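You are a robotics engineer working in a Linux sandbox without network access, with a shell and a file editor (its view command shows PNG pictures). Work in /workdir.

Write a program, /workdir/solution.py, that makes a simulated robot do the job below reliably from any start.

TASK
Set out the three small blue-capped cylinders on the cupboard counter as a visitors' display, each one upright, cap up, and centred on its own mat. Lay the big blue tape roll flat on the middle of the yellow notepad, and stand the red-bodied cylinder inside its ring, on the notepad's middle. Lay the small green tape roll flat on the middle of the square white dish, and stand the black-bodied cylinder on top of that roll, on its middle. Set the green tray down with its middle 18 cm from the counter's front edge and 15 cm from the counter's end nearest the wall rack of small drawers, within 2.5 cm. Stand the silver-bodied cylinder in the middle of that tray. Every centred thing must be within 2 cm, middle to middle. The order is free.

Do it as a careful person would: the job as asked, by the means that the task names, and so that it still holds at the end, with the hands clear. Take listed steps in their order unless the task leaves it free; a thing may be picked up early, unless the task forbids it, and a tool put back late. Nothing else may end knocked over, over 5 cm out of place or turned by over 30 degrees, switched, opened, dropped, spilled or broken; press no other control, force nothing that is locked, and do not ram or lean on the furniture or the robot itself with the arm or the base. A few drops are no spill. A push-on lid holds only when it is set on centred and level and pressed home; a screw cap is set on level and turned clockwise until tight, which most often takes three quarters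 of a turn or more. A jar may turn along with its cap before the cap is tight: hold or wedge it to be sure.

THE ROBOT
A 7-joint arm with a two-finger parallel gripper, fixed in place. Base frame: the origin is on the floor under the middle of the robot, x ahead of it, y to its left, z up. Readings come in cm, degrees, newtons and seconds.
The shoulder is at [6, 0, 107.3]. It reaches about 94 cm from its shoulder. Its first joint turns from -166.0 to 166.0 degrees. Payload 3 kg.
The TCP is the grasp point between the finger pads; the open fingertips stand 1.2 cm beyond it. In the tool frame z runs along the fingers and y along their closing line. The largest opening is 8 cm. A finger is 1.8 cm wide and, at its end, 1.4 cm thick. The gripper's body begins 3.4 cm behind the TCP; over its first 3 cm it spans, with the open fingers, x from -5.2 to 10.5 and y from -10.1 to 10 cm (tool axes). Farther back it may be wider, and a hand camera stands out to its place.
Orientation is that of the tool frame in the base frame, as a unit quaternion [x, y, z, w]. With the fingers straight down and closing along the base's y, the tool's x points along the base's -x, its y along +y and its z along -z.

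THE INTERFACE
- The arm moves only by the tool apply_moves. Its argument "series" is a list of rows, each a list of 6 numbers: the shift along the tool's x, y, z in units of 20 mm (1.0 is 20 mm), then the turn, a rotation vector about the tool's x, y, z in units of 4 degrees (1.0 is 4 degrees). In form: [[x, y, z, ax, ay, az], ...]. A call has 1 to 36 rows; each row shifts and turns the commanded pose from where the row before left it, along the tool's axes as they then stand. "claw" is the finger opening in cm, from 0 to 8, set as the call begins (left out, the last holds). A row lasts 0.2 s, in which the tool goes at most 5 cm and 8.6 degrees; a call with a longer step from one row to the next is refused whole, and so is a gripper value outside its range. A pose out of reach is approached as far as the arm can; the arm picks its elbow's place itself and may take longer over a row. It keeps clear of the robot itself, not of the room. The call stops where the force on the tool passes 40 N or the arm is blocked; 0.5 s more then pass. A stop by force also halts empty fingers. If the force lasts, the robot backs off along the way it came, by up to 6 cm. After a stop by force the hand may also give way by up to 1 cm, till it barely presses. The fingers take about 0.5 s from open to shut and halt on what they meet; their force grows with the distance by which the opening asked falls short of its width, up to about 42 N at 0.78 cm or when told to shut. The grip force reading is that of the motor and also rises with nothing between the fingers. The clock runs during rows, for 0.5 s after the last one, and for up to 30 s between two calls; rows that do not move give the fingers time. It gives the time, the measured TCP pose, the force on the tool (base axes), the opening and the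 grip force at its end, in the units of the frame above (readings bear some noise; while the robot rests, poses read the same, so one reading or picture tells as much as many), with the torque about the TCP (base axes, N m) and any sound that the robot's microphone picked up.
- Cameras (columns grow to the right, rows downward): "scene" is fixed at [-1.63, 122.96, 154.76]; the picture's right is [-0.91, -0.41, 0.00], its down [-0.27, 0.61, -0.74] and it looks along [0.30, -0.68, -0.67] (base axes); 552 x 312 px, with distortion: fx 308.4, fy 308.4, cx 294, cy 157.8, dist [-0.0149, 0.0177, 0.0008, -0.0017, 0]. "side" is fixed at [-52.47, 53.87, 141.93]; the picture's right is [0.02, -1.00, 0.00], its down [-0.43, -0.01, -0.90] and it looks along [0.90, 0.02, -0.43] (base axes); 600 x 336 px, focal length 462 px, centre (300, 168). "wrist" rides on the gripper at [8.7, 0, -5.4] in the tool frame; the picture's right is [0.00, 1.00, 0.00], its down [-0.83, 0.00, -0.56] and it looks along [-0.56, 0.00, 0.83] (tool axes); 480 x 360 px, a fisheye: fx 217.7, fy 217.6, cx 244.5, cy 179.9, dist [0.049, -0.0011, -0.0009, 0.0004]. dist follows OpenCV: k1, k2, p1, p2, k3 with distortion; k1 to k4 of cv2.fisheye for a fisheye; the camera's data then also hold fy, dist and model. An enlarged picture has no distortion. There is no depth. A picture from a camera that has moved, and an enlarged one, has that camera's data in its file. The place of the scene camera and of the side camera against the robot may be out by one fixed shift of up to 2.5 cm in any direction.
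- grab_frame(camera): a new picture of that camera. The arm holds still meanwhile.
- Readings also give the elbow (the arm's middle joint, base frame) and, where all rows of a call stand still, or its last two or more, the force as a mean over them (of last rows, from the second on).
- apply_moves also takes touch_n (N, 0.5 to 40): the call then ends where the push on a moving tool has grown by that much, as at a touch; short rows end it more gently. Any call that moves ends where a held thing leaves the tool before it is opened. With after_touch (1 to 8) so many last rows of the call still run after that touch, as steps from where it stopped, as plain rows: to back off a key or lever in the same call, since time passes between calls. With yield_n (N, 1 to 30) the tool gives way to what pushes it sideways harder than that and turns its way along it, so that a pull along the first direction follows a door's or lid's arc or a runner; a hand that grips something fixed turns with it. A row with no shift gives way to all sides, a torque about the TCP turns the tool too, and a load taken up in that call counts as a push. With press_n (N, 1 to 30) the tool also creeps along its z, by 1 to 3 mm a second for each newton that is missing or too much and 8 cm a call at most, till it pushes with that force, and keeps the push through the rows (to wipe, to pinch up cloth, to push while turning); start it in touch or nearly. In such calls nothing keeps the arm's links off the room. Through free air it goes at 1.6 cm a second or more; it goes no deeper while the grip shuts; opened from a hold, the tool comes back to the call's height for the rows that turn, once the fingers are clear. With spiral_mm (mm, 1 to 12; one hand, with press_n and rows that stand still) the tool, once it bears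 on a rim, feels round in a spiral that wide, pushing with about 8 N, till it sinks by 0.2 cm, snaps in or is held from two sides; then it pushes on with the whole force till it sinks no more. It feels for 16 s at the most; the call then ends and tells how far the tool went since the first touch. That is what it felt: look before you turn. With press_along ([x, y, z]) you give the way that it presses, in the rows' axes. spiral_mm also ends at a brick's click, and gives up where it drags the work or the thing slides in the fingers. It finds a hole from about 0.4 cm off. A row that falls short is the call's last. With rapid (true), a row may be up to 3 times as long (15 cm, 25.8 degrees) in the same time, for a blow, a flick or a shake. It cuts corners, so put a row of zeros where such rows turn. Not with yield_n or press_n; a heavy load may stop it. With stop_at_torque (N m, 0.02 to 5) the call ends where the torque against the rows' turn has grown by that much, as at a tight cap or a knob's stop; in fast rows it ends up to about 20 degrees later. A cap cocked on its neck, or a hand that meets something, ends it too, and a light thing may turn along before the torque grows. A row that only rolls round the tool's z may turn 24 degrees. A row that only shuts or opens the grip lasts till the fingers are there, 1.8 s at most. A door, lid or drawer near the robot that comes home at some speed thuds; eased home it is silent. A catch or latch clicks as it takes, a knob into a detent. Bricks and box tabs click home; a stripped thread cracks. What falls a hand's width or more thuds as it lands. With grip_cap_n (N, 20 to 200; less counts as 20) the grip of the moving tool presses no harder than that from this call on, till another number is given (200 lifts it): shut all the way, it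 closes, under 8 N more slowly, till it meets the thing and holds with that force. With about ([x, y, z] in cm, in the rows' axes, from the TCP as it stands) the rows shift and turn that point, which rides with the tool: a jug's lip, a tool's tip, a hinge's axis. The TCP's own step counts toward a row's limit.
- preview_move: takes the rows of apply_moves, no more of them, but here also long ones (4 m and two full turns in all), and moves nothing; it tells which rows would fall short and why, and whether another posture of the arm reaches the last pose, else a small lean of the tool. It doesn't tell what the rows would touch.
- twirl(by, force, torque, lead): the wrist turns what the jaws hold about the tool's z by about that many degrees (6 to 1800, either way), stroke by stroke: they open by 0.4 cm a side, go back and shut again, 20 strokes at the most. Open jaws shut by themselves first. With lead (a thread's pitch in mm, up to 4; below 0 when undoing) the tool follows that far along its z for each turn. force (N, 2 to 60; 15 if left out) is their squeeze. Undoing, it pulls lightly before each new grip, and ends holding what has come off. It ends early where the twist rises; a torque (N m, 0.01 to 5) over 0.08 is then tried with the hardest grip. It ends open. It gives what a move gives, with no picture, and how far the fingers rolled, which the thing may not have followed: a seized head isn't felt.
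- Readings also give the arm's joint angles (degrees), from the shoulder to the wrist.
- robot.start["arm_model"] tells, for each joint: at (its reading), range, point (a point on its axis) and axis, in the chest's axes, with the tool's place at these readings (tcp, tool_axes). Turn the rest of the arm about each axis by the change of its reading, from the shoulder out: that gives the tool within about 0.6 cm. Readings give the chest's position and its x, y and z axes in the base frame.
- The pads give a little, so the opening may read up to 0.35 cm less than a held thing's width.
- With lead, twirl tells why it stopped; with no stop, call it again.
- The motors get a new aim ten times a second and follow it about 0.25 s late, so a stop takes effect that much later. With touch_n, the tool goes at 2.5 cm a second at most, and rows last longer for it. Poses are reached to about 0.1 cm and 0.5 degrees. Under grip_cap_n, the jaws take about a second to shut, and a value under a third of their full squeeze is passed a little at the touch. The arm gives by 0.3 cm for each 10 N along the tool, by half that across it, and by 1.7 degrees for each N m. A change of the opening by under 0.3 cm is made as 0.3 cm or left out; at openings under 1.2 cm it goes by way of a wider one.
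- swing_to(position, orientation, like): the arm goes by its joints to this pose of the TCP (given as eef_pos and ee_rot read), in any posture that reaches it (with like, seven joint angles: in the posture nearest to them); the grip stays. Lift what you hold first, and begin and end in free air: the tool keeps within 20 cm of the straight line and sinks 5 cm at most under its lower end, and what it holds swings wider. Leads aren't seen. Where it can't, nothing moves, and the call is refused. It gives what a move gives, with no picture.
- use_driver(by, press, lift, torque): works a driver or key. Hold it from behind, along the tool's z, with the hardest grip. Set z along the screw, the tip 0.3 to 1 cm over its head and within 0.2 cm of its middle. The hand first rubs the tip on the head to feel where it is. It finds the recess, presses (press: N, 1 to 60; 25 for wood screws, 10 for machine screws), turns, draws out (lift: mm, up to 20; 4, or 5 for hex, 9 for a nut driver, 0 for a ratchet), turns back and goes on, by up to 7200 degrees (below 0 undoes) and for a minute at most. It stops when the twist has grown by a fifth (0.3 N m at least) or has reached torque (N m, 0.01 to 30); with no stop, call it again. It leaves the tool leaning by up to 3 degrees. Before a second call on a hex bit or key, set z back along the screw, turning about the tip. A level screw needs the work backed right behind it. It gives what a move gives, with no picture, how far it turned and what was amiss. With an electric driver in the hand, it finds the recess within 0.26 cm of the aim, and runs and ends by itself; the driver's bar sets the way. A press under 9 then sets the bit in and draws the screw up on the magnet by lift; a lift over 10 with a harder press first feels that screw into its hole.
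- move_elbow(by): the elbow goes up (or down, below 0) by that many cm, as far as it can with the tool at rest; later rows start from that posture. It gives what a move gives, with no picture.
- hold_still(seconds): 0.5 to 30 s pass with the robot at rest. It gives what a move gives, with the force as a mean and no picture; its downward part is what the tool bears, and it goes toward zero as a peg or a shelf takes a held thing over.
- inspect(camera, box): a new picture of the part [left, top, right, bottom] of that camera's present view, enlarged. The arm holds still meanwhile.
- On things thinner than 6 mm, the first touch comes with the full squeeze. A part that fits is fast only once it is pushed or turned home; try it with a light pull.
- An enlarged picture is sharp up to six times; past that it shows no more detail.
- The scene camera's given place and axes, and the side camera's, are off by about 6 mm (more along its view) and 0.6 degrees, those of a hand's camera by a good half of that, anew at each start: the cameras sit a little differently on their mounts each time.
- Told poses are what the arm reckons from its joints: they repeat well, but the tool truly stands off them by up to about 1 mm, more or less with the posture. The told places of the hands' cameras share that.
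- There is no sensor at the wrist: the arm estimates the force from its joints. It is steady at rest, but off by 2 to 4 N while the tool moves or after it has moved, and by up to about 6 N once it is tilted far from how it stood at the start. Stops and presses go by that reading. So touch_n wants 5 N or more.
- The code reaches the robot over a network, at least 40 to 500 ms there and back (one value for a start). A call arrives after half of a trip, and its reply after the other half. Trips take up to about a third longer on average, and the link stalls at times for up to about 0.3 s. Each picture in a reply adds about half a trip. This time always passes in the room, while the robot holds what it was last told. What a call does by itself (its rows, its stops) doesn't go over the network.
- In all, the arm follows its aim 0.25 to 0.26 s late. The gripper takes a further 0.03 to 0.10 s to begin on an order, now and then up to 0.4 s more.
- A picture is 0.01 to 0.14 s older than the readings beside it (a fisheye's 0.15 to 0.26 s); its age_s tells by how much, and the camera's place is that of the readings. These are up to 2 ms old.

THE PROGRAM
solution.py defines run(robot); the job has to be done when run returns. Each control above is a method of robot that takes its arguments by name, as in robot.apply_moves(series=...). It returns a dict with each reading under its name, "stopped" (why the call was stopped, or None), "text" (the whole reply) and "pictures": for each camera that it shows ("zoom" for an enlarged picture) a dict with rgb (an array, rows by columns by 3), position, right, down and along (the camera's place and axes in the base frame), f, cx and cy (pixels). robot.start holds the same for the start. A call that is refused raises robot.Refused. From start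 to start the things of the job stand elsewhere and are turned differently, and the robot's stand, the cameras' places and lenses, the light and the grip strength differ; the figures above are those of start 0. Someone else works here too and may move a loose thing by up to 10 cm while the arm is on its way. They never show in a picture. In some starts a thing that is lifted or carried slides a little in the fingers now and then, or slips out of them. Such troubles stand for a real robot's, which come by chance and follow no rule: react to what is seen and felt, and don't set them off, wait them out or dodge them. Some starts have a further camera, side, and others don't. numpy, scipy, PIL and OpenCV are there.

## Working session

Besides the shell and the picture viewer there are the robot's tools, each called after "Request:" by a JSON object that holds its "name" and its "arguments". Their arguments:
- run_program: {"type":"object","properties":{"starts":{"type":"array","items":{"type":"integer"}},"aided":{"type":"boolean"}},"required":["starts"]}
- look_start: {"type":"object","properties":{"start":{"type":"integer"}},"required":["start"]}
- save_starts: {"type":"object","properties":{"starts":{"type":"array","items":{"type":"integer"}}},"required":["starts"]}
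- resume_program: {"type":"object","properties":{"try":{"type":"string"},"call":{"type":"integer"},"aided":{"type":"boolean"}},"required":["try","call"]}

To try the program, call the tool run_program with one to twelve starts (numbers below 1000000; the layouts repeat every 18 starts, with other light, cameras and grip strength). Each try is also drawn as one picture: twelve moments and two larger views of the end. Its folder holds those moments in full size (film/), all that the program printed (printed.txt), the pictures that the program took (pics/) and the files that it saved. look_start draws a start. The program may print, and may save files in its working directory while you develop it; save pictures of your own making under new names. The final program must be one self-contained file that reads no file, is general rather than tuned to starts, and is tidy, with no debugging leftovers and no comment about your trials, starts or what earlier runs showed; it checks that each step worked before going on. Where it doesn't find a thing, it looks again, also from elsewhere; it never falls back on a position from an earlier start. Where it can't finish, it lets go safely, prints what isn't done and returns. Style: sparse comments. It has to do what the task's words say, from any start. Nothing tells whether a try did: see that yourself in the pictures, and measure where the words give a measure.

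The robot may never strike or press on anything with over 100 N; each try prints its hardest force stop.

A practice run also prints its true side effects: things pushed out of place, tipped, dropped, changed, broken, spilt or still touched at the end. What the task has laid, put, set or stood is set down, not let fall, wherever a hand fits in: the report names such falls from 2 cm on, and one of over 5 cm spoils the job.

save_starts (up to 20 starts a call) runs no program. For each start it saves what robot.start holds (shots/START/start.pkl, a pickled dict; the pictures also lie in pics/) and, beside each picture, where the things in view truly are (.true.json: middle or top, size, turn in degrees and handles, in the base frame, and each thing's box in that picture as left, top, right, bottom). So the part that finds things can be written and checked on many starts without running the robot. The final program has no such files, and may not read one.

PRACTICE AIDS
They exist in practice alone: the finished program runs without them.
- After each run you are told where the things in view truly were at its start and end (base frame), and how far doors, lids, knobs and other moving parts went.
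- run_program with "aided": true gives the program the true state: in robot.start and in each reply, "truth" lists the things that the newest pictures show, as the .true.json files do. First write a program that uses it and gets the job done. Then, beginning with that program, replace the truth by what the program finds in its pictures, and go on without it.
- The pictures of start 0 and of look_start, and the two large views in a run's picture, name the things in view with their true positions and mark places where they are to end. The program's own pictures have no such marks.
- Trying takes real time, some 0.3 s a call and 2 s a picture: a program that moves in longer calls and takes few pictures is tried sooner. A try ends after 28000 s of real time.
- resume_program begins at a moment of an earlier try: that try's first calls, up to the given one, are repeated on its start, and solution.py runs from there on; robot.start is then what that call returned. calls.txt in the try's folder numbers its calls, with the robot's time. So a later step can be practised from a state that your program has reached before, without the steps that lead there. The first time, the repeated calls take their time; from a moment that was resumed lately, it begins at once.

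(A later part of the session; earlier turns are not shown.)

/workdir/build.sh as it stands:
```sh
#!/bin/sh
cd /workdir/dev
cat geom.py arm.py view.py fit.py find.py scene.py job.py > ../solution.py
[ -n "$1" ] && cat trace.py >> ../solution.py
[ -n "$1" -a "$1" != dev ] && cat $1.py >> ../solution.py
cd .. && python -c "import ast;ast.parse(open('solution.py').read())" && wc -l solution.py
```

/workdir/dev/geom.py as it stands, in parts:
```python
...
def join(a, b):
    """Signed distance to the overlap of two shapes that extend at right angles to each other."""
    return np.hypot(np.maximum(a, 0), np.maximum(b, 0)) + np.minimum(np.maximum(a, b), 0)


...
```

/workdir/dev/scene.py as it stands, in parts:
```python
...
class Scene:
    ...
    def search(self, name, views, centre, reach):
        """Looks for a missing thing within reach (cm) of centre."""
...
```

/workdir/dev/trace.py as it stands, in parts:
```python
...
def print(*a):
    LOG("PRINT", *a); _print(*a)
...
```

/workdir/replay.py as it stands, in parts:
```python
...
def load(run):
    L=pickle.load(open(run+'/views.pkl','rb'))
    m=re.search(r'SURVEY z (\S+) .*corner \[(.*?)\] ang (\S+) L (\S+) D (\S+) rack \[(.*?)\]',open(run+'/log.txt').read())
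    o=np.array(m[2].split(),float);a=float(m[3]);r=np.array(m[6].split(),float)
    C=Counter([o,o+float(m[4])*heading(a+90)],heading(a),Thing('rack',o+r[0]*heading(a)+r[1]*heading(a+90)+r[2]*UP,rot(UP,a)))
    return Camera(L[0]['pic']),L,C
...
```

```bash
cd /workdir; cat dev/job.py
```

```text
# Heights of the pads' middle on the thing, distance of the gripped wall from its middle, the width
# between the pads, openings to choose from, and how much the fingers open to let go.
GRIPS = {
    "roll": dict(heights=(1.8, 2.1), wall=0.0, width=6.2, openings=(8.0, 7.2), release=1.0),
    "ring": dict(heights=(1.85, 2.4), wall=4.7, width=1.8, openings=(4.0, 2.5), release=0.5),
    "tray": dict(heights=(1.4,), wall=5.55, width=0.4, openings=(3.0, 1.6), release=1.6)}
GRIPS.update({name: dict(heights=(1.85, 2.5), wall=0.0, width=4.0, openings=(6.5, 5.0), release=1.4) for name in CYLINDERS})

ORDER = ("roll", "tray", "silver", "red", "ring", "black")
BASES = dict(roll="dish", tray=None, silver="tray", red="pad", ring="pad", black="roll")
AFTER = dict(silver="tray", ring="red", black="roll")
TRAY_SPOT = (18.0, 15.0)
CARRY, HOVER, HIGH = 4.4, 11.0, 24.0
ROLLS = np.arange(-90.0, 196, 15)
TILTS = (0.0, 15.0, 24.0, 30.0, 35.0, 40.0)
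TRIES = 7


def holding(grip, thing, yaw):
    """The pose, near that yaw, in which the thing lies in the hand as grip."""
    if "half" in grip.shape:
        yaw = wrap(thing.yaw - np.degrees(np.arctan2(grip.R[1, 0], -grip.R[0, 0])), yaw, 180)
    tilt = np.degrees(np.arctan2(grip.axis[0], -grip.axis[2]) + np.arctan2(thing.axis @ heading(yaw), thing.axis[2]))
    R = Pose(UP, yaw, tilt).R
    return Pose(thing.middle - R @ grip.middle + grip.middle[1] * (R[:, 1] @ thing.axis) * UP, yaw, tilt)


def grips(name, tilt):
    """The ways in which the thing can lie in a hand that is tilted so against it, in the tool frame,
    each with its cost."""
    g, R = GRIPS[name], Pose(UP, 0, tilt).R
    height = g["heights"][0]
    if name in CYLINDERS:
        height = height + abs(tilt) / 120 if abs(tilt) <= 40 else SHAPES[name]["h"] / 2
    return [(abs(tilt) / 15 + 6 * rise, Thing(name, np.array([0, side, -height]) @ R + [0, 0, PAD_MIDDLE + rise], R.T))
            for rise in np.subtract(g["heights"], g["heights"][0]) for side in {-g["wall"], g["wall"]}]


def viewing(target, pose, z, load=None):
    """The pose at that height, shifted so that the camera sees the target's far edge past the hand."""
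    ahead, tilt = heading(pose.yaw), np.radians(pose.tilt)
    eye = pose.at_height(z).p + pose.R @ CAMERA
    sight = (eye[2] - target.top) * np.tan(np.radians(36 if load else 42) - tilt)
    beyond = ((target.points() - eye) @ ahead).max() - sight + (max(load.shape.get("r", 0) - 3.1, 0) if load else 0)
    return pose.at_height(z).shifted(beyond * ahead)


class Job:
    def __init__(self, robot):
        self.arm = Arm(robot)
        self.scene = Scene(self.arm)
        self.things = self.scene.things
        self.tries = dict.fromkeys(ORDER, 0)
        self.checked = False

    # Moving

    def go(self, path, pace=3.0, **options):
        """Moves; returns whether a touch ended the move."""
        stopped = self.arm.move(path, pace, **options)
        load = self.scene.load
        if load and self.arm.gap < max(GRIPS[load.name]["width"] - 1.5, 0.07):
            self.scene.last_seen[load.name], self.scene.load = self.scene.carried(), None
            raise Trouble(f"the {LABELS[load.name]} slipped out of the fingers")
        if stopped and ("touch_n" not in options or stopped == "it fell short"):
            raise Trouble(f"the arm stopped: {stopped}")
        return bool(stopped)

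    def carry_height(self, pose, load):
        return self.scene.z + CARRY - (load.points() @ pose.R.T)[:, 2].min()

    def toll(self, path, gap):
        """The cost of a path. A load is kept over the counter and, where it can be, away from other things."""
        scene, load, cost = self.scene, self.scene.load, 0.0
        below = (lambda pose: pose.p + pose.R @ load.middle)
        edge = min(6.0, *(scene.counter.margin(below(pose)) - 0.5 for pose in (path[0], path[-1]))) if load else 0
        for start, end in zip(path, path[1:]):
            count = int(np.ceil(start.steps_to(end, 2.5, 9.0)))
            for pose in (start.toward(end, (i + 1) / count) for i in range(count)):
                cost += 0.1 + 0.2 * scene.risk(pose, gap, load)
                if load:
                    p, size = below(pose), load.shape.get("r", 7.0)
                    cost += np.inf if scene.counter.margin(p) < edge else 0
                    for thing in scene.others(None)[:-1]:
                        room = thing.distance(np.r_[p[:2], thing.top - 0.1]) - size
                        cost += 0.3 * ramp(-room, -2, 0) * min(thing.shape["h"], 2) ** 2 / 4
                if cost == np.inf:
                    return cost
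        return cost

    def withdraw(self):
        pose = self.arm.pose
        self.go([pose.shifted(3.8 * pose.R[:, 2] / pose.R[2, 2])], 1.5)

    def travel(self, goal, **options):
        """Goes to the pose by the safest of a few ways; an empty hand rises first."""
        counter, here, load = self.scene.counter, self.arm.pose, self.scene.load
        start, end = here, goal
        if not load:
            start, end = (self.scene.drawn_back(pose.at_height(self.scene.z + HOVER)) if pose.p[2] < self.scene.z + HOVER - 0.5
                          else pose for pose in (here, goal))
        ways = [[]]
        for depth in (30.0, 20.0):
            ways.append([pose.shifted(min(depth - counter.place(pose.p)[0], 0) * counter.inward) for pose in (start, end)])
            ways.append([pose.shifted((depth - counter.place(pose.p)[0]) * counter.inward) for pose in (start, end)])
        aside = np.cross(UP, unit(end.p - start.p))
        ways += [[start.toward(end, 0.5).shifted(d * aside)] for d in (-14, -7, 7, 14)]
        gap = max(self.arm.gap, options.get("claw", 0))
        costs = [self.toll([start, *way, end], gap) + 0.3 * len(way) for way in ways]
        if min(costs) == np.inf:
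            raise Trouble("there is no free way for the hand")
        path = [here, start, *ways[np.argmin(costs)], end, goal]
        if start is not here:
            self.go([start])
        self.go([pose for last, pose in zip(path[1:], path[2:]) if last.steps_to(pose, 0.05, 0.2) > 1] or [goal],
                2.0 if load else 3.0, **options)

    def visit(self, target, height=HOVER, rolls=ROLLS):
        """Takes a picture of the target with the empty hand."""
        options = []
        for tilt in (0.0, 25.0, -15.0):
            for yaw in self.arm.azimuth(target.p) + rolls:
                ideal = viewing(target, Pose(target.p, yaw, tilt), self.scene.z + height)
                pose = self.scene.drawn_back(ideal)
                options.append((self.scene.risk(pose, 8) + apart(pose.p, ideal.p) / 4 + abs(tilt) / 40
                                + abs(yaw - self.arm.pose.yaw) / 200, pose))
        cost, pose = min(options, key=lambda option: option[0])
        if cost == np.inf:
            raise Trouble("a place that had to be looked at is out of reach")
        self.travel(pose, claw=8)
        return self.scene.look()

    def stand_back(self):
        counter = self.scene.counter
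        azimuth = self.arm.azimuth(counter.point(15, np.clip(counter.place(self.arm.tcp)[1], 15, counter.length - 15)))
        p = self.arm.polar(40, azimuth, 0)
        roll = np.clip(self.arm.pose.yaw - self.arm.azimuth(self.arm.tcp), -60, 160)
        self.travel(Pose([*p[:2], self.scene.z + HIGH], azimuth + roll), claw=8)

    # Looking

    def look_from(self, radius, azimuth, rise, yaw, tilt):
        self.go([Pose(self.arm.polar(radius, azimuth, rise), yaw, tilt)], claw=8)
        if self.arm.twisted:
            self.arm.untwist()
            self.arm.grip(8)
        return self.scene.look()

    def face_notepad(self):
        start = self.arm.azimuth(self.arm.tcp)
        for azimuth in np.clip(start + np.array([0, -50, 50, -100, 100]), -140, 140):
            view = self.look_from(34, azimuth, 23, azimuth, -5)
            labels, count = ndimage.label(view.maps["yellow"] * view.free > 0.5)
            sizes = np.bincount(labels.ravel())[1:]
            if count and sizes.max() > 600:
                middle = ndimage.center_of_mass(labels == np.argmax(sizes) + 1)[::-1]
                return view, view.on_plane(middle, self.arm.shoulder[2] - 18)
        raise Trouble("the notepad was not found")

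    def outline_counter(self, views, angles):
        things = list(self.things.values())
        edge, angle = front_edge(views, things, self.arm.shoulder, self.scene.z, angles)
        return [counter_end(views, things, edge, heading(angle), heading(angle + side)) for side in (-90, 90)], angle

    def survey(self, swerve):
        """Looks over the whole counter, sets the camera right and finds everything on it."""
        scene, arm = self.scene, self.arm
        view, pad = self.face_notepad()
        facing, centre = arm.azimuth(pad) + swerve, 0.75 * pad + 0.25 * arm.shoulder
        views = [view] + [self.look_from(33, facing + turn, 24, facing + turn, -6) for turn in (-30, 30)]
        scene.z = counter_height(views, centre, arm.shoulder[2] - 45, arm.shoulder[2] + 2)
        for name in scene.missing:
            if name != "dish":
                scene.search(name, views, centre, 65)
        if len(self.things) < 3:
            raise Trouble("too few things were found on the counter")
        corners, angle = self.outline_counter(views, facing + np.arange(-60, 60, 1.5))
        counter = Counter(corners, heading(angle))
        facing = arm.azimuth(counter.point(30, counter.length / 2)) + swerve
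        wall = [self.look_from(42, facing + turn, 22, (facing + turn + angle) / 2, -33) for turn in (12, -32)]
        for turn in (-25, 22):
            views.append(self.look_from(48, facing + turn, scene.z + 26 - arm.shoulder[2], facing + turn + 175, 22))
        views += wall
        things, lift = calibrate(views, list(self.things.values()))
        scene.z += lift
        self.things.update({thing.name: thing for thing in things})
        corners, angle = self.outline_counter(views[:5], angle + np.arange(-3, 3, 0.25))
        rack = drawer_rack(views[:3] + wall, corners[0], heading(angle), heading(angle + 90), apart(*corners))
        scene.counter = counter = Counter(corners, heading(angle), rack)
        centre = counter.point(counter.depth / 2, counter.length / 2)
        for name in scene.missing:
            if not scene.search(name, views[:5], centre, counter.length / 2 + 5):
                likely = scene.sightings(name, views[:5], centre, counter.length / 2 + 5, 5)
                scene.last_seen.update({name: thing for thing in likely[:1]})
        for view in views[:5]:
            counter.note_clutter(view, scene.others(None))

    def examine(self, spot, reach):
        """Looks at the spot from all sides for a thing that may not be lying level."""
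        scene, name, views = self.scene, spot.name, []
        rolls = np.array([-80.0, 10.0, 100.0, 190.0])
        for roll in rolls[::1 if self.arm.pose.yaw - self.arm.azimuth(spot.p) < 55 else -1]:
            try:
                views.append(self.visit(spot, HOVER, roll + np.array([-15, 0, 15])))
            except Trouble:
                continue
        return bool(views) and (scene.search(name, views, spot.p, reach) or scene.search_askew(name, views, spot.p, reach))

    def hunt(self, name, rolls):
        """Looks for a missing thing where it was last seen, then all over the counter."""
        scene, counter = self.scene, self.scene.counter
        spots = [Thing(name, counter.point(u, v * counter.length)) for u in (14, 36) for v in (0.2, 0.5, 0.75)]
        if name in scene.last_seen:
            last = scene.last_seen[name].level(scene.z)
            scene.check(self.visit(last, HOVER + 3))
            if name in self.things or self.examine(last, 12):
                return
            spots.sort(key=lambda spot: apart(spot.p, last.p))
        tried = []
        for spot in spots:
            view = self.visit(spot, HIGH, rolls)
            scene.check(view)
            if name in self.things or scene.search(name, [view], spot.p, 30):
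                return
            for seed in scene.sightings(name, [view], spot.p, 25, 2):
                if all(apart(seed.p, other.p) > 4 for other in tried):
                    tried.append(seed)
                    if scene.search(name, [self.visit(seed)], seed.p, 8) or self.examine(seed, 6):
                        return
        raise Trouble(f"the {LABELS[name]} was not found")

    def inspect(self):
        for group in (("dish", "roll", "black"), ("pad",), ("ring", "red"), ("tray", "silver")):
            if group[0] in self.things:
                self.scene.check(self.visit(self.things[group[0]]), group)

    # The goals

    def tray_spots(self):
        counter = self.scene.counter
        tray = self.things.get("tray") or self.scene.carried()
        yaw, spots = wrap(bearing(counter.along), self.tray_yaw, 90), []
        for turn in (0, 90):
            for du, dv in ((0, 0), (0, -0.7), (0, 0.7), (-0.7, 0), (0.7, 0)):
                spot = tray.at(counter.point(TRAY_SPOT[0] + du, TRAY_SPOT[1] + dv), rot(UP, yaw + turn))
                fixed = [other for other in self.in_the_way(spot) if other not in GRIPS]
                spots.append((spot, 100 * len(fixed) + 0.3 * counter.cover(spot) + 0.3 * np.hypot(du, dv) + turn / 30))
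        return min(spots, key=lambda spot: spot[1])[0]

    def goal(self, name):
        if name == "tray":
            return self.tray_spots()
        base = self.things[BASES[name]]
        middle = self.things["red"].p if name == "ring" else base.p
        return Thing(name, [*middle[:2], base.p[2] + base.shape.get("floor", base.shape["h"])])

    def offset(self, name):
        """How far the thing is from where it belongs, in cm; infinite if it does not rest on its base."""
        thing, base = self.things.get(name), BASES[name]
        if not thing or name in self.scene.askew or self.scene.bearer(thing)[0] != base:
            return np.inf
        if name == "ring" and ("red" not in self.things or apart(thing.p, self.things["red"].p) > 1.9):
            return np.inf
        if name == "roll" and np.abs((thing.p - self.things[base].p) @ self.things[base].R)[:2].max() > 0.7:
            return np.inf
        return apart(thing.p, self.things[base].p if base else self.scene.counter.point(*TRAY_SPOT))

    def done(self, name):
        return self.offset(name) < dict(ring=1.7, tray=1.6, red=0.7 if self.offset("ring") > 1.7 else 1.5).get(name, 1.3)

    def in_the_way(self, spot):
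        """The names of the things that leave no room at spot."""
        def touching(other):
            if spot.name in CYLINDERS and other.name == "ring" and apart(spot.p, other.p) < other.shape["r"]:
                return True
            lifted = spot.at(spot.p + 0.25 * UP)
            return min(other.distance(lifted.points()).min(), lifted.distance(other.points() + 0.3 * UP).min()) < 0.1

        return [other.name for other in self.scene.others(spot.name)
                if other.name not in (spot.name, BASES[spot.name]) and touching(other)]

    def parking(self, name, near):
        """A bare place on the counter for the thing, away from all else."""
        scene, counter = self.scene, self.scene.counter
        taken = [thing for thing in scene.others(name) if thing.name != name]
        taken += [] if name == "tray" else [Thing("tray", counter.point(*TRAY_SPOT), rot(UP, bearing(counter.along)))]
        spots = []
        for u in np.arange(8, 42, 3.0):
            for v in np.arange(8, counter.length - 8, 3.0):
                spot = Thing(name, counter.point(u, v), rot(UP, self.tray_yaw))
                pts = spot.points()
                room = min([thing.distance(pts).min() for thing in taken] + [counter.margin(pts).min()]
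                           + [scene.last_seen[lost].distance(pts).min() - 8 for lost in scene.missing])
                strain = self.arm.strain(Pose(spot.p, self.arm.azimuth(spot.p) + 50))
                spots.append((max(5 - room, 0) ** 2 + 0.1 * counter.cover(spot) + strain + apart(spot.p, near) / 15, spot))
        return min(spots, key=lambda spot: spot[0])[1]

    # Picking and placing

    def placing(self, grip, spot, yaw):
        """The pose in which the load comes to touch at spot, as level as the hand can hold it."""
        level = holding(grip, spot, yaw)
        pose = Pose(UP, level.yaw, np.clip(level.tilt, -22, 41))
        pose.p = spot.middle - pose.R @ grip.middle
        pose.p[2] = spot.p[2] - (grip.points() @ pose.R.T)[:, 2].min()
        if grip.name == "ring" and "red" in self.things and apart(spot.p, self.things["red"].p) < 0.5:
            # Leaves room for the inner finger between the ring and the cylinder.
            pose = pose.shifted(unit((pose.p - spot.p) * [1, 1, 0]))
        return pose

    def outlook(self, pose, grip, spot, target):
        return viewing(self.things[target] if target else spot, pose, self.carry_height(pose, grip), grip) \
            if target or "r" in grip.shape else pose.at_height(self.carry_height(pose, grip))

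    def placings(self, grip, spot, target):
        """The cost and the pose of each way to put the thing down."""
        g, scene, ways = GRIPS[grip.name], self.scene, []
        for yaw in self.arm.azimuth(spot.p) + (ROLLS if "r" in grip.shape else np.array([-45.0, 135.0])):
            pose = self.placing(grip, spot, yaw)
            cost = scene.risk(pose, g["width"] + g["release"], skip=grip.name)
            if cost < np.inf:
                look = self.outlook(pose, grip, spot, target)
                cost += 0.5 * sum(scene.risk(q, g["width"], skip=grip.name) for q in (look, pose.at_height(look.p[2])))
                cost += max(7 - scene.counter.margin(look.p + look.R @ grip.middle), 0) ** 2 / 4
                ways.append((cost, pose))
        return ways

    def grasp_yaws(self, thing):
        """The hand's headings at which the pads meet the thing squarely."""
        azimuth = self.arm.azimuth(thing.p)
        if "half" in thing.shape:
            return azimuth + np.array([-45.0, 135.0])
        yaws = np.r_[azimuth + ROLLS, wrap(bearing(thing.axis) + np.array([0, 180]), azimuth + 50)]
        return [yaw for yaw in yaws if abs(thing.axis @ heading(yaw + 90)) < 0.1]

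    def plan(self, name, spot, target):
        """The best grasp from which the thing can also be put down at spot."""
        scene, thing, best = self.scene, self.things[name], (np.inf,)
        tilts = TILTS + ((-10.0, -20.0) if name in scene.askew else ()) + ((55.0, 65.0, -35.0, -48.0) if thing.lean > 35 else ())
        for extra, grip in sorted((option for tilt in tilts for option in grips(name, tilt)), key=lambda option: option[0]):
            ends = self.placings(grip, spot, target) if extra < best[0] else []
            for yaw in self.grasp_yaws(thing) if ends else ():
                pose = holding(grip, thing, yaw)
                rest = (extra + scene.risk(self.hovering(pose), 8) / 2 + abs(pose.yaw - self.arm.pose.yaw) / 400
                        + min(cost + abs(end.yaw - pose.yaw) / 200 for cost, end in ends))
                for penalty, opening in enumerate(GRIPS[name]["openings"] if rest < best[0] else ()):
                    cost = rest + 1.5 * penalty + scene.risk(pose, opening, skip=name)
                    if cost < best[0]:
                        best = (cost, grip, pose.yaw, opening)
        if best[0] == np.inf:
            raise Trouble(f"the hand has no room to move the {LABELS[name]}")
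        return best[1:]

    def hovering(self, pose):
        return self.scene.drawn_back(pose.at_height(self.scene.z + HOVER).shifted((1 + pose.tilt / 8) * heading(pose.yaw)))

    def watch(self, needed=(), watched=None):
        """Takes a picture and brings all that it shows up to date."""
        view = self.scene.look()
        if self.scene.load:
            self.scene.measure_load(view)
        self.scene.check(view, needed, watched)
        for name in (*needed, watched):
            if name in self.scene.missing:
                raise Trouble(f"the {LABELS[name]} is no longer where it was")

    def approach(self, name, spot, target, choosy):
        """Brings the open fingers over the thing, looking twice on the way. Returns the grip, its pose
        and the opening, or None if the pictures call for another plan."""
        scene = self.scene
        grip, yaw, opening = self.plan(name, spot, target)
        pose = holding(grip, self.things[name], yaw)
        bearable = scene.risk(pose, opening, skip=name) + (3 if choosy else 100)
        self.travel(self.hovering(pose), claw=8)
        for height in (max(self.things[name].top + 3.3 - pose.p[2], 3.5), None):
            self.watch(*(([], name) if name in scene.askew else ([name],)))
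            expected, pose = pose, holding(grip, self.things[name], yaw)
            if expected.steps_to(pose, 2.0, 15) > 1 or scene.risk(pose, opening, skip=name) > bearable:
                return None
            if height:
                self.go([pose.shifted(height * UP)], claw=opening)
        if apart(expected.p, pose.p) > 0.3:
            self.go([pose.at_height(self.arm.tcp[2])], 1.0)
        return grip, pose, opening

    def pick(self, name, spot, target):
        scene, arm = self.scene, self.arm
        for choosy in (True, True, False, False):
            if approached := self.approach(name, spot, target, choosy):
                break
        else:
            raise Trouble(f"the {LABELS[name]} or something beside it keeps moving")
        grip, pose, opening = approached
        if self.go([pose], 0.8, touch_n=8) and arm.tcp[2] > pose.p[2] + 0.3:
            scene.lose(name)
            self.withdraw()
            raise Trouble(f"the fingers met something on the way down to the {LABELS[name]}")
        arm.grip(0)
        if not max(GRIPS[name]["width"] - 0.7, 0.07) < arm.gap < GRIPS[name]["width"] + 0.4:
            scene.lose(name)
            arm.grip(opening)
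            self.withdraw()
            raise Trouble(f"the fingers did not close on the {LABELS[name]}")
        thing = scene.take(name)
        shift = ((thing.middle - arm.tcp) @ arm.axes - grip.middle) * [1, 0, 1]
        scene.load = grip.at(grip.p + (shift if not GRIPS[name]["wall"] or thing.lean < 3 else 0))
        self.go([pose.at_height(max(self.carry_height(pose, scene.load), pose.p[2] + 1.5))], 1.5)
        self.watch()

    def place(self, find_spot, target):
        """Carries the load to its spot, which may change with each look, and sets it down."""
        scene, arm, name = self.scene, self.arm, self.scene.load.name
        needed, slack = [target] if target else [], 0.4 if target else 1.2
        for _ in range(5):
            spot = find_spot()
            ways = [(cost + abs(pose.yaw - arm.pose.yaw) / 200, pose) for cost, pose in self.placings(scene.load, spot, target)]
            cost, pose = min(ways, key=lambda way: way[0], default=(np.inf, None))
            if cost == np.inf or self.in_the_way(spot):
                raise Trouble(f"there is no room to set the {LABELS[name]} down")
            self.travel(self.outlook(pose, scene.load, spot, target))
            self.watch(needed)
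            if apart(find_spot().p, spot.p) > 2.5:
                continue
            spot = find_spot()
            pose = self.placing(scene.load, spot, pose.yaw)
            above = pose.at_height(max(self.carry_height(pose, scene.load), pose.p[2] + 1.2))
            self.go([arm.pose.at_height(above.p[2]), above], 1.5)
            self.watch(watched=target)
            if apart(find_spot().p, spot.p) > 0.4 or self.in_the_way(spot):
                continue
            pose = self.placing(scene.load, spot, pose.yaw)
            if self.lower(pose) and arm.tcp[2] < pose.p[2] + slack:
                return self.release(spot.p[2])
            slack += 0.4
            self.go([above], 1.0)
        raise Trouble(f"the {LABELS[name]} would not go down at its place")

    def lower(self, pose):
        """Lowers the load; returns whether it touched. A load that sags may swing level on the way."""
        load = self.scene.load
        if self.arm.pose.steps_to(pose.at_height(self.arm.pose.p[2]), 0.15, 1.0) > 1:
            self.go([pose.at_height(self.arm.pose.p[2])], 1.0)
        depth = 1.5 + min(np.ptp((load.points() @ pose.R.T)[:, 2]) - load.shape["h"], 3.0)
        return self.go([pose.shifted(0.6 * UP)], 0.8, touch_n=7) or self.go([pose.shifted(-depth * UP)], 0.15, touch_n=6)

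    def release(self, z):
        thing = self.scene.carried().level(z)
        self.arm.grip(self.arm.gap + GRIPS[thing.name]["release"])
        self.things[thing.name], self.scene.load = thing, None
        self.withdraw()
        return thing

    def transfer(self, name, find_spot, target=None):
        if self.arm.twisted:
            self.stand_back()
            self.arm.untwist()
        self.pick(name, find_spot(), target)
        thing = self.place(find_spot, target)
        seen = self.things[target] if target and name != "ring" else thing
        look = self.scene.drawn_back(viewing(seen, self.arm.pose, self.scene.z + HOVER))
        if self.scene.risk(look, 8) < np.inf:
            self.travel(look, claw=8)
            view = self.scene.look()
        else:
            view = self.visit(seen)
        self.scene.check(view, [name, target])

    def advance(self, name):
        """Clears what is on the thing or at its place, lays it level, or else brings it there."""
        scene, thing = self.scene, self.things[name]
        blockers = [other.name for other in self.things.values() if scene.bearer(other)[0] == name]
        if name in CYLINDERS and "ring" in self.things and apart(thing.p, self.things["ring"].p) < 2.5:
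            blockers.append("ring")
        if name in scene.askew:
            blockers.append(name)
        else:
            blockers += [other for other in self.in_the_way(self.goal(name)) if other in GRIPS]
        if blockers:
            blocker = max(blockers, key=lambda other: self.things[other].top + 5 * (other == "ring"))
            spot = self.parking(blocker, self.things[blocker].p)
            self.transfer(blocker, lambda: spot)
        elif name == "tray":
            spot = self.goal(name)
            self.transfer(name, lambda: spot)
        else:
            self.transfer(name, lambda: self.goal(name), "red" if name == "ring" else BASES[name])

    def put_down(self):
        """Gets the hand empty without a fall."""
        if self.scene.load:
            try:
                spot = self.parking(self.scene.load.name, self.scene.carried().p)
                self.place(lambda: spot, None)
            except Trouble as trouble:
                print(f"Could not put it aside: {trouble}.")
        if self.scene.load:
            drop = self.scene.carried().points()[:, 2].min() - self.scene.z + 1.0
            self.go([self.arm.pose.shifted(-drop * UP)], 0.25, touch_n=6)
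            self.scene.lose(self.release(self.scene.z).name)

    def next_step(self):
        ready = [name for name in ORDER if name in self.things and self.tries[name] < TRIES and not self.done(name)
                 and (name in self.scene.askew or (name not in AFTER or self.done(AFTER[name]))
                      and (BASES[name] in self.things or not BASES[name]))]
        return min(ready, key=lambda name: (self.tries[name] // 3, name not in self.scene.askew), default=None)

    def work(self):
        for swerve in (0, 12, -12):
            try:
                self.survey(swerve)
                break
            except Trouble as trouble:
                print(f"Looking again: {trouble}.")
                self.things.clear()
        else:
            return
        self.tray_yaw = self.things["tray"].yaw if "tray" in self.things else bearing(self.scene.counter.along)
        hunts = dict.fromkeys(LAYERS, 0)
        for _ in range(80):
            try:
                self.put_down()
                step = self.next_step()
                lost = [name for name in self.scene.missing if hunts[name] < (1 if step else 3)]
                if lost:
                    hunts[lost[0]] += 1
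                    self.hunt(lost[0], ROLLS[4:10] if hunts[lost[0]] % 2 else ROLLS[15:])
                    hunts[lost[0]] = 0
                elif step:
                    self.tries[step] += 1
                    self.checked = False
                    self.advance(step)
                elif self.checked:
                    return
                else:
                    self.inspect()
                    self.checked = True
            except Trouble as trouble:
                print(f"Trying again: {trouble}.")


def run(robot):
    job = Job(robot)
    job.work()
    if job.scene.counter:
        try:
            job.put_down()
            job.stand_back()
        except Trouble as trouble:
            print(f"Could not draw back: {trouble}.")
    left = [LABELS[name] for name in ORDER if not (job.scene.counter and job.done(name))]
    print("Not in place: " + ", ".join(left) + "." if left else "The display is set out.")
```

```bash
cd /workdir; cat dev/trace.py dev/drops.py summ.py sheet.py replay.py simlib.py t_plan.py; ls runs | tail -30; nproc
```

```text
import pickle, traceback, time as _time
_f = open("log.txt", "a")
def LOG(*a):
    _f.write(" ".join(str(x) for x in a) + "\n"); _f.flush()
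np.set_printoptions(precision=2, suppress=True, linewidth=200)
_print = print
def print(*a):
    LOG("PRINT", *a); _print(*a)
_views = []
def _uv(scene, p):
    return np.r_[scene.counter.place(p), p[2] - scene.z] if scene.counter else p
def _wrap(cls, name, after):
    old = getattr(cls, name)
    def new(self, *a, **k):
        r = old(self, *a, **k)
        after(self, r, *a, **k)
        return r
    setattr(cls, name, new)
_S = []; _last = []
def _look(s, view):
    if not _S: _S.append(s)
    st = s.arm.state
    _views.append(dict(tag=str(len(_views)), pic=_last[0]["pictures"]["wrist"], pos=s.arm.tcp, axes=s.arm.axes, gap=s.arm.gap, truth=_last[0].get("truth"),
                       W={n: (t.p, t.R) for n, t in s.things.items()}, load=s.load and (s.load.name, s.load.p, s.load.R), z=s.z, askew=set(s.askew), mount=s.camera.mount))
    LOG("  look", len(_views) - 1, "t", st["t"])
_wrap(Scene, "look", _look)
def _call(arm, r, control, **k):
    if control != "grab_frame":
        st = arm.state
        LOG("      ", control[:5], len(k.get("series", [])), {a: b for a, b in k.items() if a not in ("series", "position", "orientation", "like")}, _uv(_S[0], arm.tcp) if _S else arm.tcp,
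            "yaw %.0f tilt %.0f" % (arm.measured().yaw, arm.measured().tilt), "gap", arm.gap, "J", np.round(st["joint angles"]).astype(int), "F", st["contact_force"], r or "", st.get("sound") or "")
_wrap(Arm, "call", _call)
def _fit(s, t, seed, views):
    if not convincing(t) and t.shown > 0.25 or apart(t.p, seed.p) > 0.5 and convincing(t):
        LOG("    fit", t.name, _uv(s, seed.p), "->", _uv(s, t.p), "shown %.2f agree %.2f spread %.2f misfit %.2f" % (t.shown, t.agree, t.spread, t.misfit))
_wrap(Scene, "fitted", _fit)
_wrap(Scene, "lose", lambda s, r, n: LOG("    LOSE", n))
_wrap(Scene, "search", lambda s, r, n, *a: LOG("    search", n, r, _uv(s, s.things[n].p) if r else ""))
_wrap(Scene, "measure_load", lambda s, r, v: LOG("    load", r, s.load.name, s.load.p, "axis", s.load.R[:, 2]))
_wrap(Job, "survey", lambda j, r, *a: LOG("SURVEY z %.2f" % j.scene.z, j.scene.camera.mount, "corner", j.scene.counter.corner, "ang %.1f" % bearing(j.scene.counter.inward), "L %.1f D %.1f" % (j.scene.counter.length, j.scene.counter.depth),
      "rack", _uv(j.scene, j.scene.counter.rack.p), {n: _uv(j.scene, t.p) for n, t in j.things.items()}))
_wrap(Job, "plan", lambda j, r, n, spot, t: LOG("PLAN", n, _uv(j.scene, j.things[n].p), "->", _uv(j.scene, spot.p), "grip", r[0].p, "yaw %.0f" % r[1], "open", r[2]))
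_wrap(Scene, "search_askew", lambda s, r, n, *a: LOG("    ASKEW", n, r, *((_uv(s, s.things[n].middle), s.things[n].middle, "axis", s.things[n].axis, "lean %.0f" % s.things[n].lean) if r else ())))
_wrap(Job, "lower", lambda j, r, pose: LOG("    lower", r, j.arm.tcp - pose.p))
_wrap(Job, "transfer", lambda j, r, n, *a, **k: LOG("PLACED", n, "offset %.2f" % j.offset(n)))
_wrap(Job, "inspect", lambda j, r: LOG("INSPECT", {n: round(j.offset(n), 2) for n in ORDER}))
_run = run
def run(robot):
    t = _time.process_time()
    grab = robot.grab_frame
    def grab_frame(**k):
        _last[:] = [grab(**k)]
        return _last[0]
    robot.grab_frame = grab_frame
    try:
        _run(robot)
    except Exception:
        LOG(traceback.format_exc()); raise
    finally:
        LOG("CPU %.1f" % (_time.process_time() - t))
        pickle.dump(_views, open("views.pkl", "wb"))


_rng = np.random.default_rng(int(_time.time()))
_dropped = {}
_lower = Job.lower
def _drop(job, pose):
    scene, arm = job.scene, job.arm
    name = scene.load.name
    c = scene.counter
    home = arm.tcp + arm.axes @ scene.load.middle
    base = job.things.get(BASES[name])
    if _dropped.get(name, 0) >= DROPS.get(name, 0) or (base is not None and apart(home, base.p) > 2):
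        return _lower(job, pose)
    _dropped[name] = _dropped.get(name, 0) + 1
    r = _rng.uniform
    if name in ("roll", "black"): d = r(1.5, 4.5) * heading(bearing(c.inward) + r(-50, 50))
    elif name == "silver": d = r(4.3, 7.0) * c.inward * _rng.choice([-1, 1])
    elif name == "red": d = -r(14, 16.3) * c.inward
    elif name == "ring": d = -r(2.5, 7) * heading(bearing(c.inward) + r(-40, 40))
    else: d = r(18, 21) * c.inward + r(7, 12) * c.along
    job.go([arm.pose.shifted(d)], 1.5)
    LOG("DROP", name, _uv(scene, scene.carried().p))
    scene.last_seen[name], scene.load = scene.carried(), None
    arm.grip(8 if name != "ring" else 4)
    raise Trouble("test drop of " + name)
Job.lower = _drop
DROPS = dict(roll=1, black=2, silver=2, red=1, ring=1, tray=0)
def _truth(s, r, n, *a):
    for t in (_last[0].get("truth") or []):
        if t["name"] in ("masking tape", "insulating tape", "finished goods tray", "cylinder cap") or "bore" in t["name"]:
            if "centre" in t and n in s.last_seen and apart(t["centre"], s.last_seen[n].p) < 12:
                LOG("      truth", {k: v for k, v in t.items() if k not in ("box", "boxes", "size")})
_wrap(Scene, "search_askew", _truth)
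import sys,re,glob
for d in sorted(sum((glob.glob(a) for a in sys.argv[1:]),[])):
    out=[];look=None;t=None
    for l in open(d+'/log.txt'):
        l=l.rstrip()
        m=re.match(r'  look (\d+) t (\S+)',l)
        if m: look,t=int(m[1]),m[2];continue
        if l.startswith('SURVEY'):
            m=re.search(r'SURVEY z (\S+) .*corner \[(.*?)\] ang (\S+) L (\S+) D (\S+) rack \[(.*?)\]',l);out.append('S z%s L%s D%s'%(m[1],m[4],m[5]))
        elif l.startswith('PLACED'): out.append('%s=%s'%(l.split()[1],l.split()[3]))
        elif l.startswith('PRINT') and 'set out' not in l: out.append('@%d<%s>'%(look,l[6:].replace('Trying again: ','')[:60]))
        elif 'LOSE' in l: out.append('@%d LOSE %s'%(look,l.split()[1]))
        elif 'load False' in l: out.append('@%d load?'%look)
        elif 'lower False' in l: out.append('@%d lower?'%look)
        elif l.startswith('INSPECT'): out.append('I')
        elif l.startswith('CPU') or l.startswith('Trace'): out.append(l)
        elif l.startswith('       swing'): out.append('sw')
        elif l.startswith('    fit') and '->' in l:
            m=re.search(r'fit (\w+) \[(.*?)\] -> \[(.*?)\] shown (\S+) agree (\S+) spread (\S+)',l)
            a,b=[list(map(float,m[k].split())) for k in (2,3)];dd=((a[0]-b[0])**2+(a[1]-b[1])**2)**.5
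            if look>7 and dd>1.2 and float(m[5])>=.7 and float(m[6])<.35: out.append('@%d %s moved %.1f'%(look,m[1],dd))
    print(d.split('/')[-1],'looks',look,'t',t,'|',' '.join(out))
import cv2,pickle,numpy as np,sys
V=pickle.load(open(sys.argv[1]+'/views.pkl','rb'))
sel=sys.argv[2:] 
ims=[]
for i,v in enumerate(V):
    if str(i) in sel or v['tag'] in sel:
        im=v['pic']['rgb'][...,::-1].copy();cv2.putText(im,'%d %s'%(i,v['tag']),(150,350),0,.6,(0,255,255),1);ims.append(im)
while len(ims)%4: ims.append(ims[0]*0)
cv2.imwrite('pics/a.png',np.vstack([np.hstack(ims[i:i+4]) for i in range(0,len(ims),4)]))
import pickle,glob,sys,time,json,re
for f in ('geom','arm','view','fit','find','scene','job'): exec(compile(open(f'/workdir/dev/{f}.py').read(),f,'exec'))
np.set_printoptions(precision=2,suppress=True,linewidth=200)
class FakeArm: pass
def load(run):
    L=pickle.load(open(run+'/views.pkl','rb'))
    m=re.search(r'SURVEY z (\S+) .*corner \[(.*?)\] ang (\S+) L (\S+) D (\S+) rack \[(.*?)\]',open(run+'/log.txt').read())
    o=np.array(m[2].split(),float);a=float(m[3]);r=np.array(m[6].split(),float)
    C=Counter([o,o+float(m[4])*heading(a+90)],heading(a),Thing('rack',o+r[0]*heading(a)+r[1]*heading(a+90)+r[2]*UP,rot(UP,a)))
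    return Camera(L[0]['pic']),L,C
def at(R,i):
    cam,L,C=R;v=L[i];cam.mount=L[-1]['mount']
    arm=FakeArm();arm.tcp,arm.axes,arm.gap=v['pos'],v['axes'],v['gap']
    S=Scene(arm);S.camera=cam;S.counter=C;S.z=C.z
    S.things.update({n:Thing(n,*x) for n,x in v['W'].items()})
    S.load=Thing(*v['load']) if v['load'] else None
    return S,View(cam,v['pic'],v['pos'],v['axes'],v['gap'])
def draw(R,i,view,things,others=(),k=2,reach=0.35):
    im=cv2.resize(R[1][i]['pic']['rgb'][...,::-1],None,fx=k,fy=k,interpolation=cv2.INTER_CUBIC)
    for t in things:
        e=Edges(view,t,[o for o in others if o.name!=t.name],reach);loc=outline(t,view.eye)[0]
        for p,s,a in zip(view.pixels(loc@t.R.T+t.p),e.shown,e.agree):
            cv2.circle(im,tuple(((p+.5)*k).astype(int)),2,(0,255,0) if a else (0,0,255) if s else (128,128,128),-1)
    return im
def q(f): return 'shown %.2f agree %.2f spread %.2f misfit %.2f'%(f.shown,f.agree,f.spread,f.misfit)
def save(ims,n=2):
    while len(ims)%n: ims.append(ims[0]*0)
    cv2.imwrite('/workdir/pics/a.png',np.vstack([np.hstack(ims[i:i+n]) for i in range(0,len(ims),n)]))
import pickle,glob,sys,time,json
for f in ('geom','arm','view','fit','find','scene','job'): exec(compile(open(f'/workdir/dev/{f}.py').read(),f,'exec'))
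np.set_printoptions(precision=2,suppress=True,linewidth=200)
class Fake:
    Refused=KeyError
def world(s):
    r=Fake();r.start=pickle.load(open(f'/workdir/shots/{s}/start.pkl','rb'));job=Job(r);W=job.things
    T=[]
    for f in glob.glob(f'/workdir/shots/{s}/pics/*.true.json'):
        d=json.load(open(f));T+=d if isinstance(d,list) else d['things']
    names={'masking tape':'ring','insulating tape':'roll','notepad':'pad','finished goods tray':'tray','weighing dish':'dish','finished small-bore cylinder':'black'}
    for t in T:
        if t['name']=='cupboard counter':
            a=wrap(t['yaw']+180);u,v=heading(a),heading(a+90);o=np.array(t['top'])-22*u-46*v
    for t in T:
        n=names.get(t['name'])
        if n=='dish' and 'top' in t: W[n]=Thing(n,np.array(t['top'])-0.3*UP,rot(UP,t['yaw']))
        elif n and 'centre' in t: W[n]=Thing(n,[*t['centre'][:2],t['foot_top_z'][0]],rot(UP,t['yaw']+(90 if n=='pad' else 0)))
    rack=Thing('rack',o+53.3*u+25*v+22*UP,rot(UP,a))
    C=job.scene.counter=Counter([o,o+92*v],u,rack);job.scene.z=o[2]
    for n,p in dict(red=(20,42),black=(20,53),silver=(9,43)).items(): W[n]=Thing(n,C.point(*p))
    job.tray_yaw=a+90
    return job
from simlib import *
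for s in range(18):
    job=world(s);W=job.things;C=job.scene.counter;out=[];t0=time.time()
    for n in ORDER:
        spot=job.goal(n);target='red' if n=='ring' else BASES[n]
        try:
            grip,yaw,op=job.plan(n,spot,target)
            pose=holding(grip,W[n],yaw)
            c,end=min(job.placings(grip,spot,target),key=lambda w:w[0]+abs(w[1].yaw-pose.yaw)/200)
            a=bearing(C.inward)
            out.append('%s y%d>%d t%d o%.0f c%.1f/%.1f'%(n,yaw-a,end.yaw-a,pose.tilt,op,job.scene.risk(pose,op,skip=n),c))
            job.arm.pose=end
        except Trouble as e: out.append(n+' FAIL')
        W[n]=spot
    print(s,'pad',np.round(C.place(W['pad'].p)),' | '.join(out),'%.1fs'%(time.time()-t0))
002_start3
003_start0
003_start4
004_start3
005_start5
006_start18
006_start19
006_start20
006_start21
006_start22
006_start24
006_start25
006_start26
006_start27
006_start28
007_start25
008_start18
009_start18
010_start18
011_start100
011_start101
011_start102
011_start103
011_start104
011_start105
012_start106
012_start107
2
```

View /workdir/start0/pics/000_scene.png

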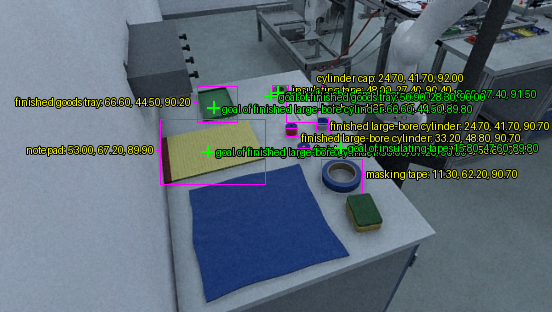

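```bash
cd /workdir; ./build.sh dev; python - <<'E'
import pickle,numpy as np
s=pickle.load(open('shots/0/start.pkl','rb'))
for k,v in s['arm_model'].items(): print(k,np.round(v,2).tolist() if not isinstance(v,str) else v)
E
python summ.py 'runs/012_*' | cut -c1-2500
```

```text
1582 solution.py
at [11.58, -37.31, 1.77, 146.03, 1.14, 71.42, 12.63]
range [[-164.0, 164.0], [-99.0, 99.0], [-164.0, 164.0], [6.0, 174.0], [-164.0, 164.0], [-33.0, 179.0], [-209.0, 119.0]]
point [[6.0, 0.0, 0.0], [6.0, 0.0, 0.0], [-12.77, -3.84, 25.13], [-6.39, -2.28, 30.13], [31.65, 6.4, 25.62], [31.65, 6.4, 25.62], [40.21, 8.32, 14.89]]
axis [[0.0, 0.0, 1.0], [-0.2, 0.98, 0.0], [-0.59, -0.12, 0.8], [-0.22, 0.97, -0.02], [0.92, 0.21, -0.32], [-0.22, 0.98, 0.0], [-0.0, -0.0, -1.0]]
012_start106 looks 81 t 435.5 | S z89.50 L91.9 D62.4 @12<test drop of roll.> @15 LOSE roll @15<the green tape roll is no longer where it was.> @18 LOSE roll @18<the green tape roll is no longer where it was.> tray=0.78 @27 LOSE roll @30<test drop of silver.> @67<the silver cylinder was not found.> sw @73 LOSE pad @73<the notepad is no longer where it was.> @79<the arm stopped: it fell short.> @81<the arm stopped: it fell short.> @81<the arm stopped: it fell short.> @81<the arm stopped: it fell short.> @81<the arm stopped: it fell short.> @81<the arm stopped: it fell short.> @81<the arm stopped: it fell short.> @81<the arm stopped: it fell short.> @81<the arm stopped: it fell short.> @81<the arm stopped: it fell short.> @81<the arm stopped: it fell short.> @81<the arm stopped: it fell short.> @81<the arm stopped: it fell short.> @81<the arm stopped: it fell short.> @81<the arm stopped: it fell short.> @81<the arm stopped: it fell short.> @81<the arm stopped: it fell short.> @81<the arm stopped: it fell short.> @81<the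 arm stopped: it fell short.> @81<the arm stopped: it fell short.> @81<the arm stopped: it fell short.> @81<the arm stopped: it fell short.> @81<the arm stopped: it fell short.> @81<the arm stopped: it fell short.> @81<the arm stopped: it fell short.> @81<the arm stopped: it fell short.> @81<the arm stopped: it fell short.> @81<the arm stopped: it fell short.> @81<the arm stopped: it fell short.> @81<the arm stopped: it fell short.> @81<the arm stopped: it fell short.> @81<the arm stopped: it fell short.> @81<the arm stopped: it fell short.> @81<the arm stopped: it fell short.> @81<the arm stopped: it fell short.> @81<the arm stopped: it fell short.> @81<the arm stopped: it fell short.> @81<the arm stopped: it fell short.> @81<the arm stopped: it fell short.> @81<the arm stopped: it fell short.> @81<the arm stopped: it fell short.> @81<the arm stopped: it fell short.> @81<the arm stopped: it fell short.> @81<the arm stopped: it fell short.> @81<the arm stopped: it fell short.> @81<the arm stopped: it fell short.> @81<the arm stopped: it fell short.> @81<the arm stopped: it fell short.> @81<the arm stopped: it fell short.> @81<the arm stopped: it fell short.> @81<the arm stopped: it fell short.> @81<the arm stopped: it fell short.> @81<the arm stopped: it fell short.> @81<the arm stopped: it fell short.> @81<the arm stopped: it fell short.> @81<the arm stopped: it fell short.> @81<the arm stopped: it fell short.> @81<the arm stopped: it fell sho
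012_start107 looks 146 t 891.7 | sw sw S z89.56 L91.6 D62.4 @12<test drop of roll.> @15 LOSE roll @15<the green tape roll is no longer where it was.> @19<there is no room to set the green tape roll down.> tray=0.93 @32<test drop of silver.> @40 load? @41 load? @42 load? silver=inf @47 LOSE tray @47<the green tray is no longer where it was.> @48 tray moved 1.3 @50 dish moved 1.5 @54<test drop of red.> @58<there is no room to set the red cylinder down.> red=0.11 @71<test drop of ring.> @72 LOSE red ring=inf ring=1.12 @99 dish moved 1.5 roll=0.10 @106<test drop of black.> @107 black moved 1.6 @112<test drop of black.> black=0.22 @124<test drop of silver.> silver=inf @141 LOSE tray silver=0.23 @145 LOSE tray I CPU 27.6Traceback (most recent call last):
  File "<stdin>", line 3, in <module>
    return _wrapfunc(a, 'round', decimals=decimals, out=out)
    return _wrapit(obj, method, *args, **kwds)
    result = getattr(arr, method)(*args, **kwds)
numpy._core._exceptions._UFuncOutputCastingError: Cannot cast ufunc 'multiply' output from dtype('float64') to dtype('bool') with casting rule 'same_kind'
```

```bash
cd /workdir; python - <<'E'
import re
last=None
for l in open('runs/012_start106/log.txt'):
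    m=re.search(r'\} \[(.*?)\] yaw (\S+) tilt (\S+) gap \S+ J \[(.*?)\]',l)
    if l.startswith('  look'): look=l.split()[1]
    if m:
        J=list(map(int,m[4].split()))
        if last is None or abs(J[2]-last[2])>14 or abs(J[4]-last[4])>30 or 'swing' in l:
            print(look if last else '',l.split()[0],' '.join(m[1].split()),m[2],m[3],J); last=J
E
```

```text
 apply 39.1 -7.53 130.27 -13 -5 [-12, -39, -1, 122, 0, 92, 1]
1 apply 28.83 24.02 131.47 46 -6 [14, -44, 18, 120, 15, 96, -16]
3 apply 47.66 -4.99 129.3 -3 -33 [-12, -43, 3, 137, 7, 54, -8]
4 apply 54.08 0.06 116.38 175 22 [26, -28, -22, 138, -19, 48, -161]
5 apply 38.55 35.19 116.25 222 22 [53, -26, -5, 139, -7, 46, -170]
10 apply 7.32 58.2 6.61 78 -0 [30, -3, 21, 140, 2, 43, -28]
19 apply 31.11 19.33 11.09 90 0 [8, 2, -10, 126, 0, 52, -91]
25 apply 8.47 44.02 10.94 95 0 [23, -24, 14, 153, 7, 50, -64]
28 apply 16.84 25.57 6.63 96 -1 [11, -16, -4, 154, -1, 42, -89]
30 apply 11.06 47.43 14.05 103 -0 [21, -19, 17, 144, 7, 55, -70]
31 apply 12.84 10.19 13.98 109 -0 [1, -31, -17, 153, -10, 56, -118]
34 apply 10.03 13.85 10.97 14 -0 [-17, -34, 5, 162, 4, 52, -29]
35 apply 11.16 15.66 10.98 -76 0 [-33, -35, 25, 160, 18, 54, 54]
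36 apply 4.05 9.72 23.98 41 -0 [-10, -52, -10, 152, -7, 79, -56]
38 apply 5.33 35.87 23.95 50 -0 [11, -47, 14, 149, 10, 76, -32]
39 apply 5.83 58.07 11.11 53 -0 [14, -11, 38, 139, 10, 50, -7]
48 apply 0.69 59.77 11. -7 -0 [-3, -24, 61, 141, 26, 54, 48]
49 apply 22.89 47.5 24.02 -7 0 [-17, -9, 45, 116, 6, 71, 33]
53 apply 24.8 57.14 10.97 124 0 [-26, 31, 71, 111, -33, 62, -65]
55 apply 45.19 57.4 10.92 192 25 [-16, 52, 63, 86, -68, 54, -129]
57 apply 42.83 54.7 10.96 142 -15 [-8, 60, 62, 60, -35, 86, -101]
58 apply 39.84 55.87 10.98 22 -15 [-7, 33, 44, 96, -33, 48, 27]
60 apply 1.83 63.93 24.04 23 -0 [-1, -22, 55, 122, 19, 72, 23]
61 apply 19.86 80.5 10.91 55 -15 [14, 40, 52, 91, -40, 52, 22]
62 apply 17.66 85.8 11.02 -10 -15 [41, 45, 33, 68, -39, 71, 87]
63 apply 19.44 80.93 11.09 50 -15 [15, 40, 50, 91, -40, 52, 28]
65 apply 21.21 83. 10.98 229 25 [6, 53, 66, 90, -67, 51, -140]
66 apply 31.43 56.69 24.05 70 -0 [-11, 25, 55, 87, -20, 79, -24]
67 apply 6.55 48.51 24.1 79 0 [-4, -38, 39, 136, 24, 76, -57]
67 swing 6.53 48.52 24.1 80 0 [34, -29, 8, 137, 4, 71, -40]
67 apply 14.55 39.42 10.97 206 35 [37, -25, -22, 167, -50, 3, -143]
68 apply 19.33 41.84 6.19 207 35 [-16, -6, 31, 158, -51, -12, -138]
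69 apply 19.4 41.87 2.41 206 35 [-32, 5, 63, 162, 19, -20, -196]
69 apply 19.35 41.83 6.75 207 35 [-14, -6, 28, 157, -60, -11, -130]
70 apply 26.67 34.99 6.96 196 33 [35, -2, -25, 153, -29, -5, -156]
71 apply 46.57 40.7 6.98 197 33 [23, 26, -7, 111, 13, 10, -190]
73 apply 11.98 32.91 6.86 199 32 [22, -26, -20, 174, -65, -1, -134]
75 apply 16.93 34.99 3.23 200 33 [-39, -10, 48, 168, -41, -19, -146]
75 apply 14.51 34.13 6.23 200 34 [-12, -15, 14, 164, -84, -13, -109]
75 apply 14.57 34.2 11. 200 33 [-33, -22, 36, 150, -122, -25, -64]
77 apply 16.92 35.02 6.75 200 30 [-49, -12, 56, 145, -128, -19, -58]
78 apply 27.07 35.24 6.98 197 29 [-108, -23, 108, 125, -120, -30, -57]
79 apply 37.97 38.16 7.01 196 29 [-153, -31, 163, 89, -162, -33, -14]
79 apply 17.97 36.23 7. 201 28 [-52, -4, 68, 135, -162, -19, -20]
80 apply 22.96 37.99 6.92 201 28 [-106, -12, 116, 127, -142, -23, -39]
81 apply 23.06 38. 2.45 201 29 [-126, -12, 135, 133, -124, -16, -60]
81 apply 21.15 37.28 6.27 201 29 [-99, -8, 110, 132, -144, -20, -38]
81 apply 21.03 37.31 11. 201 29 [-73, -12, 82, 129, -145, -28, -36]
```

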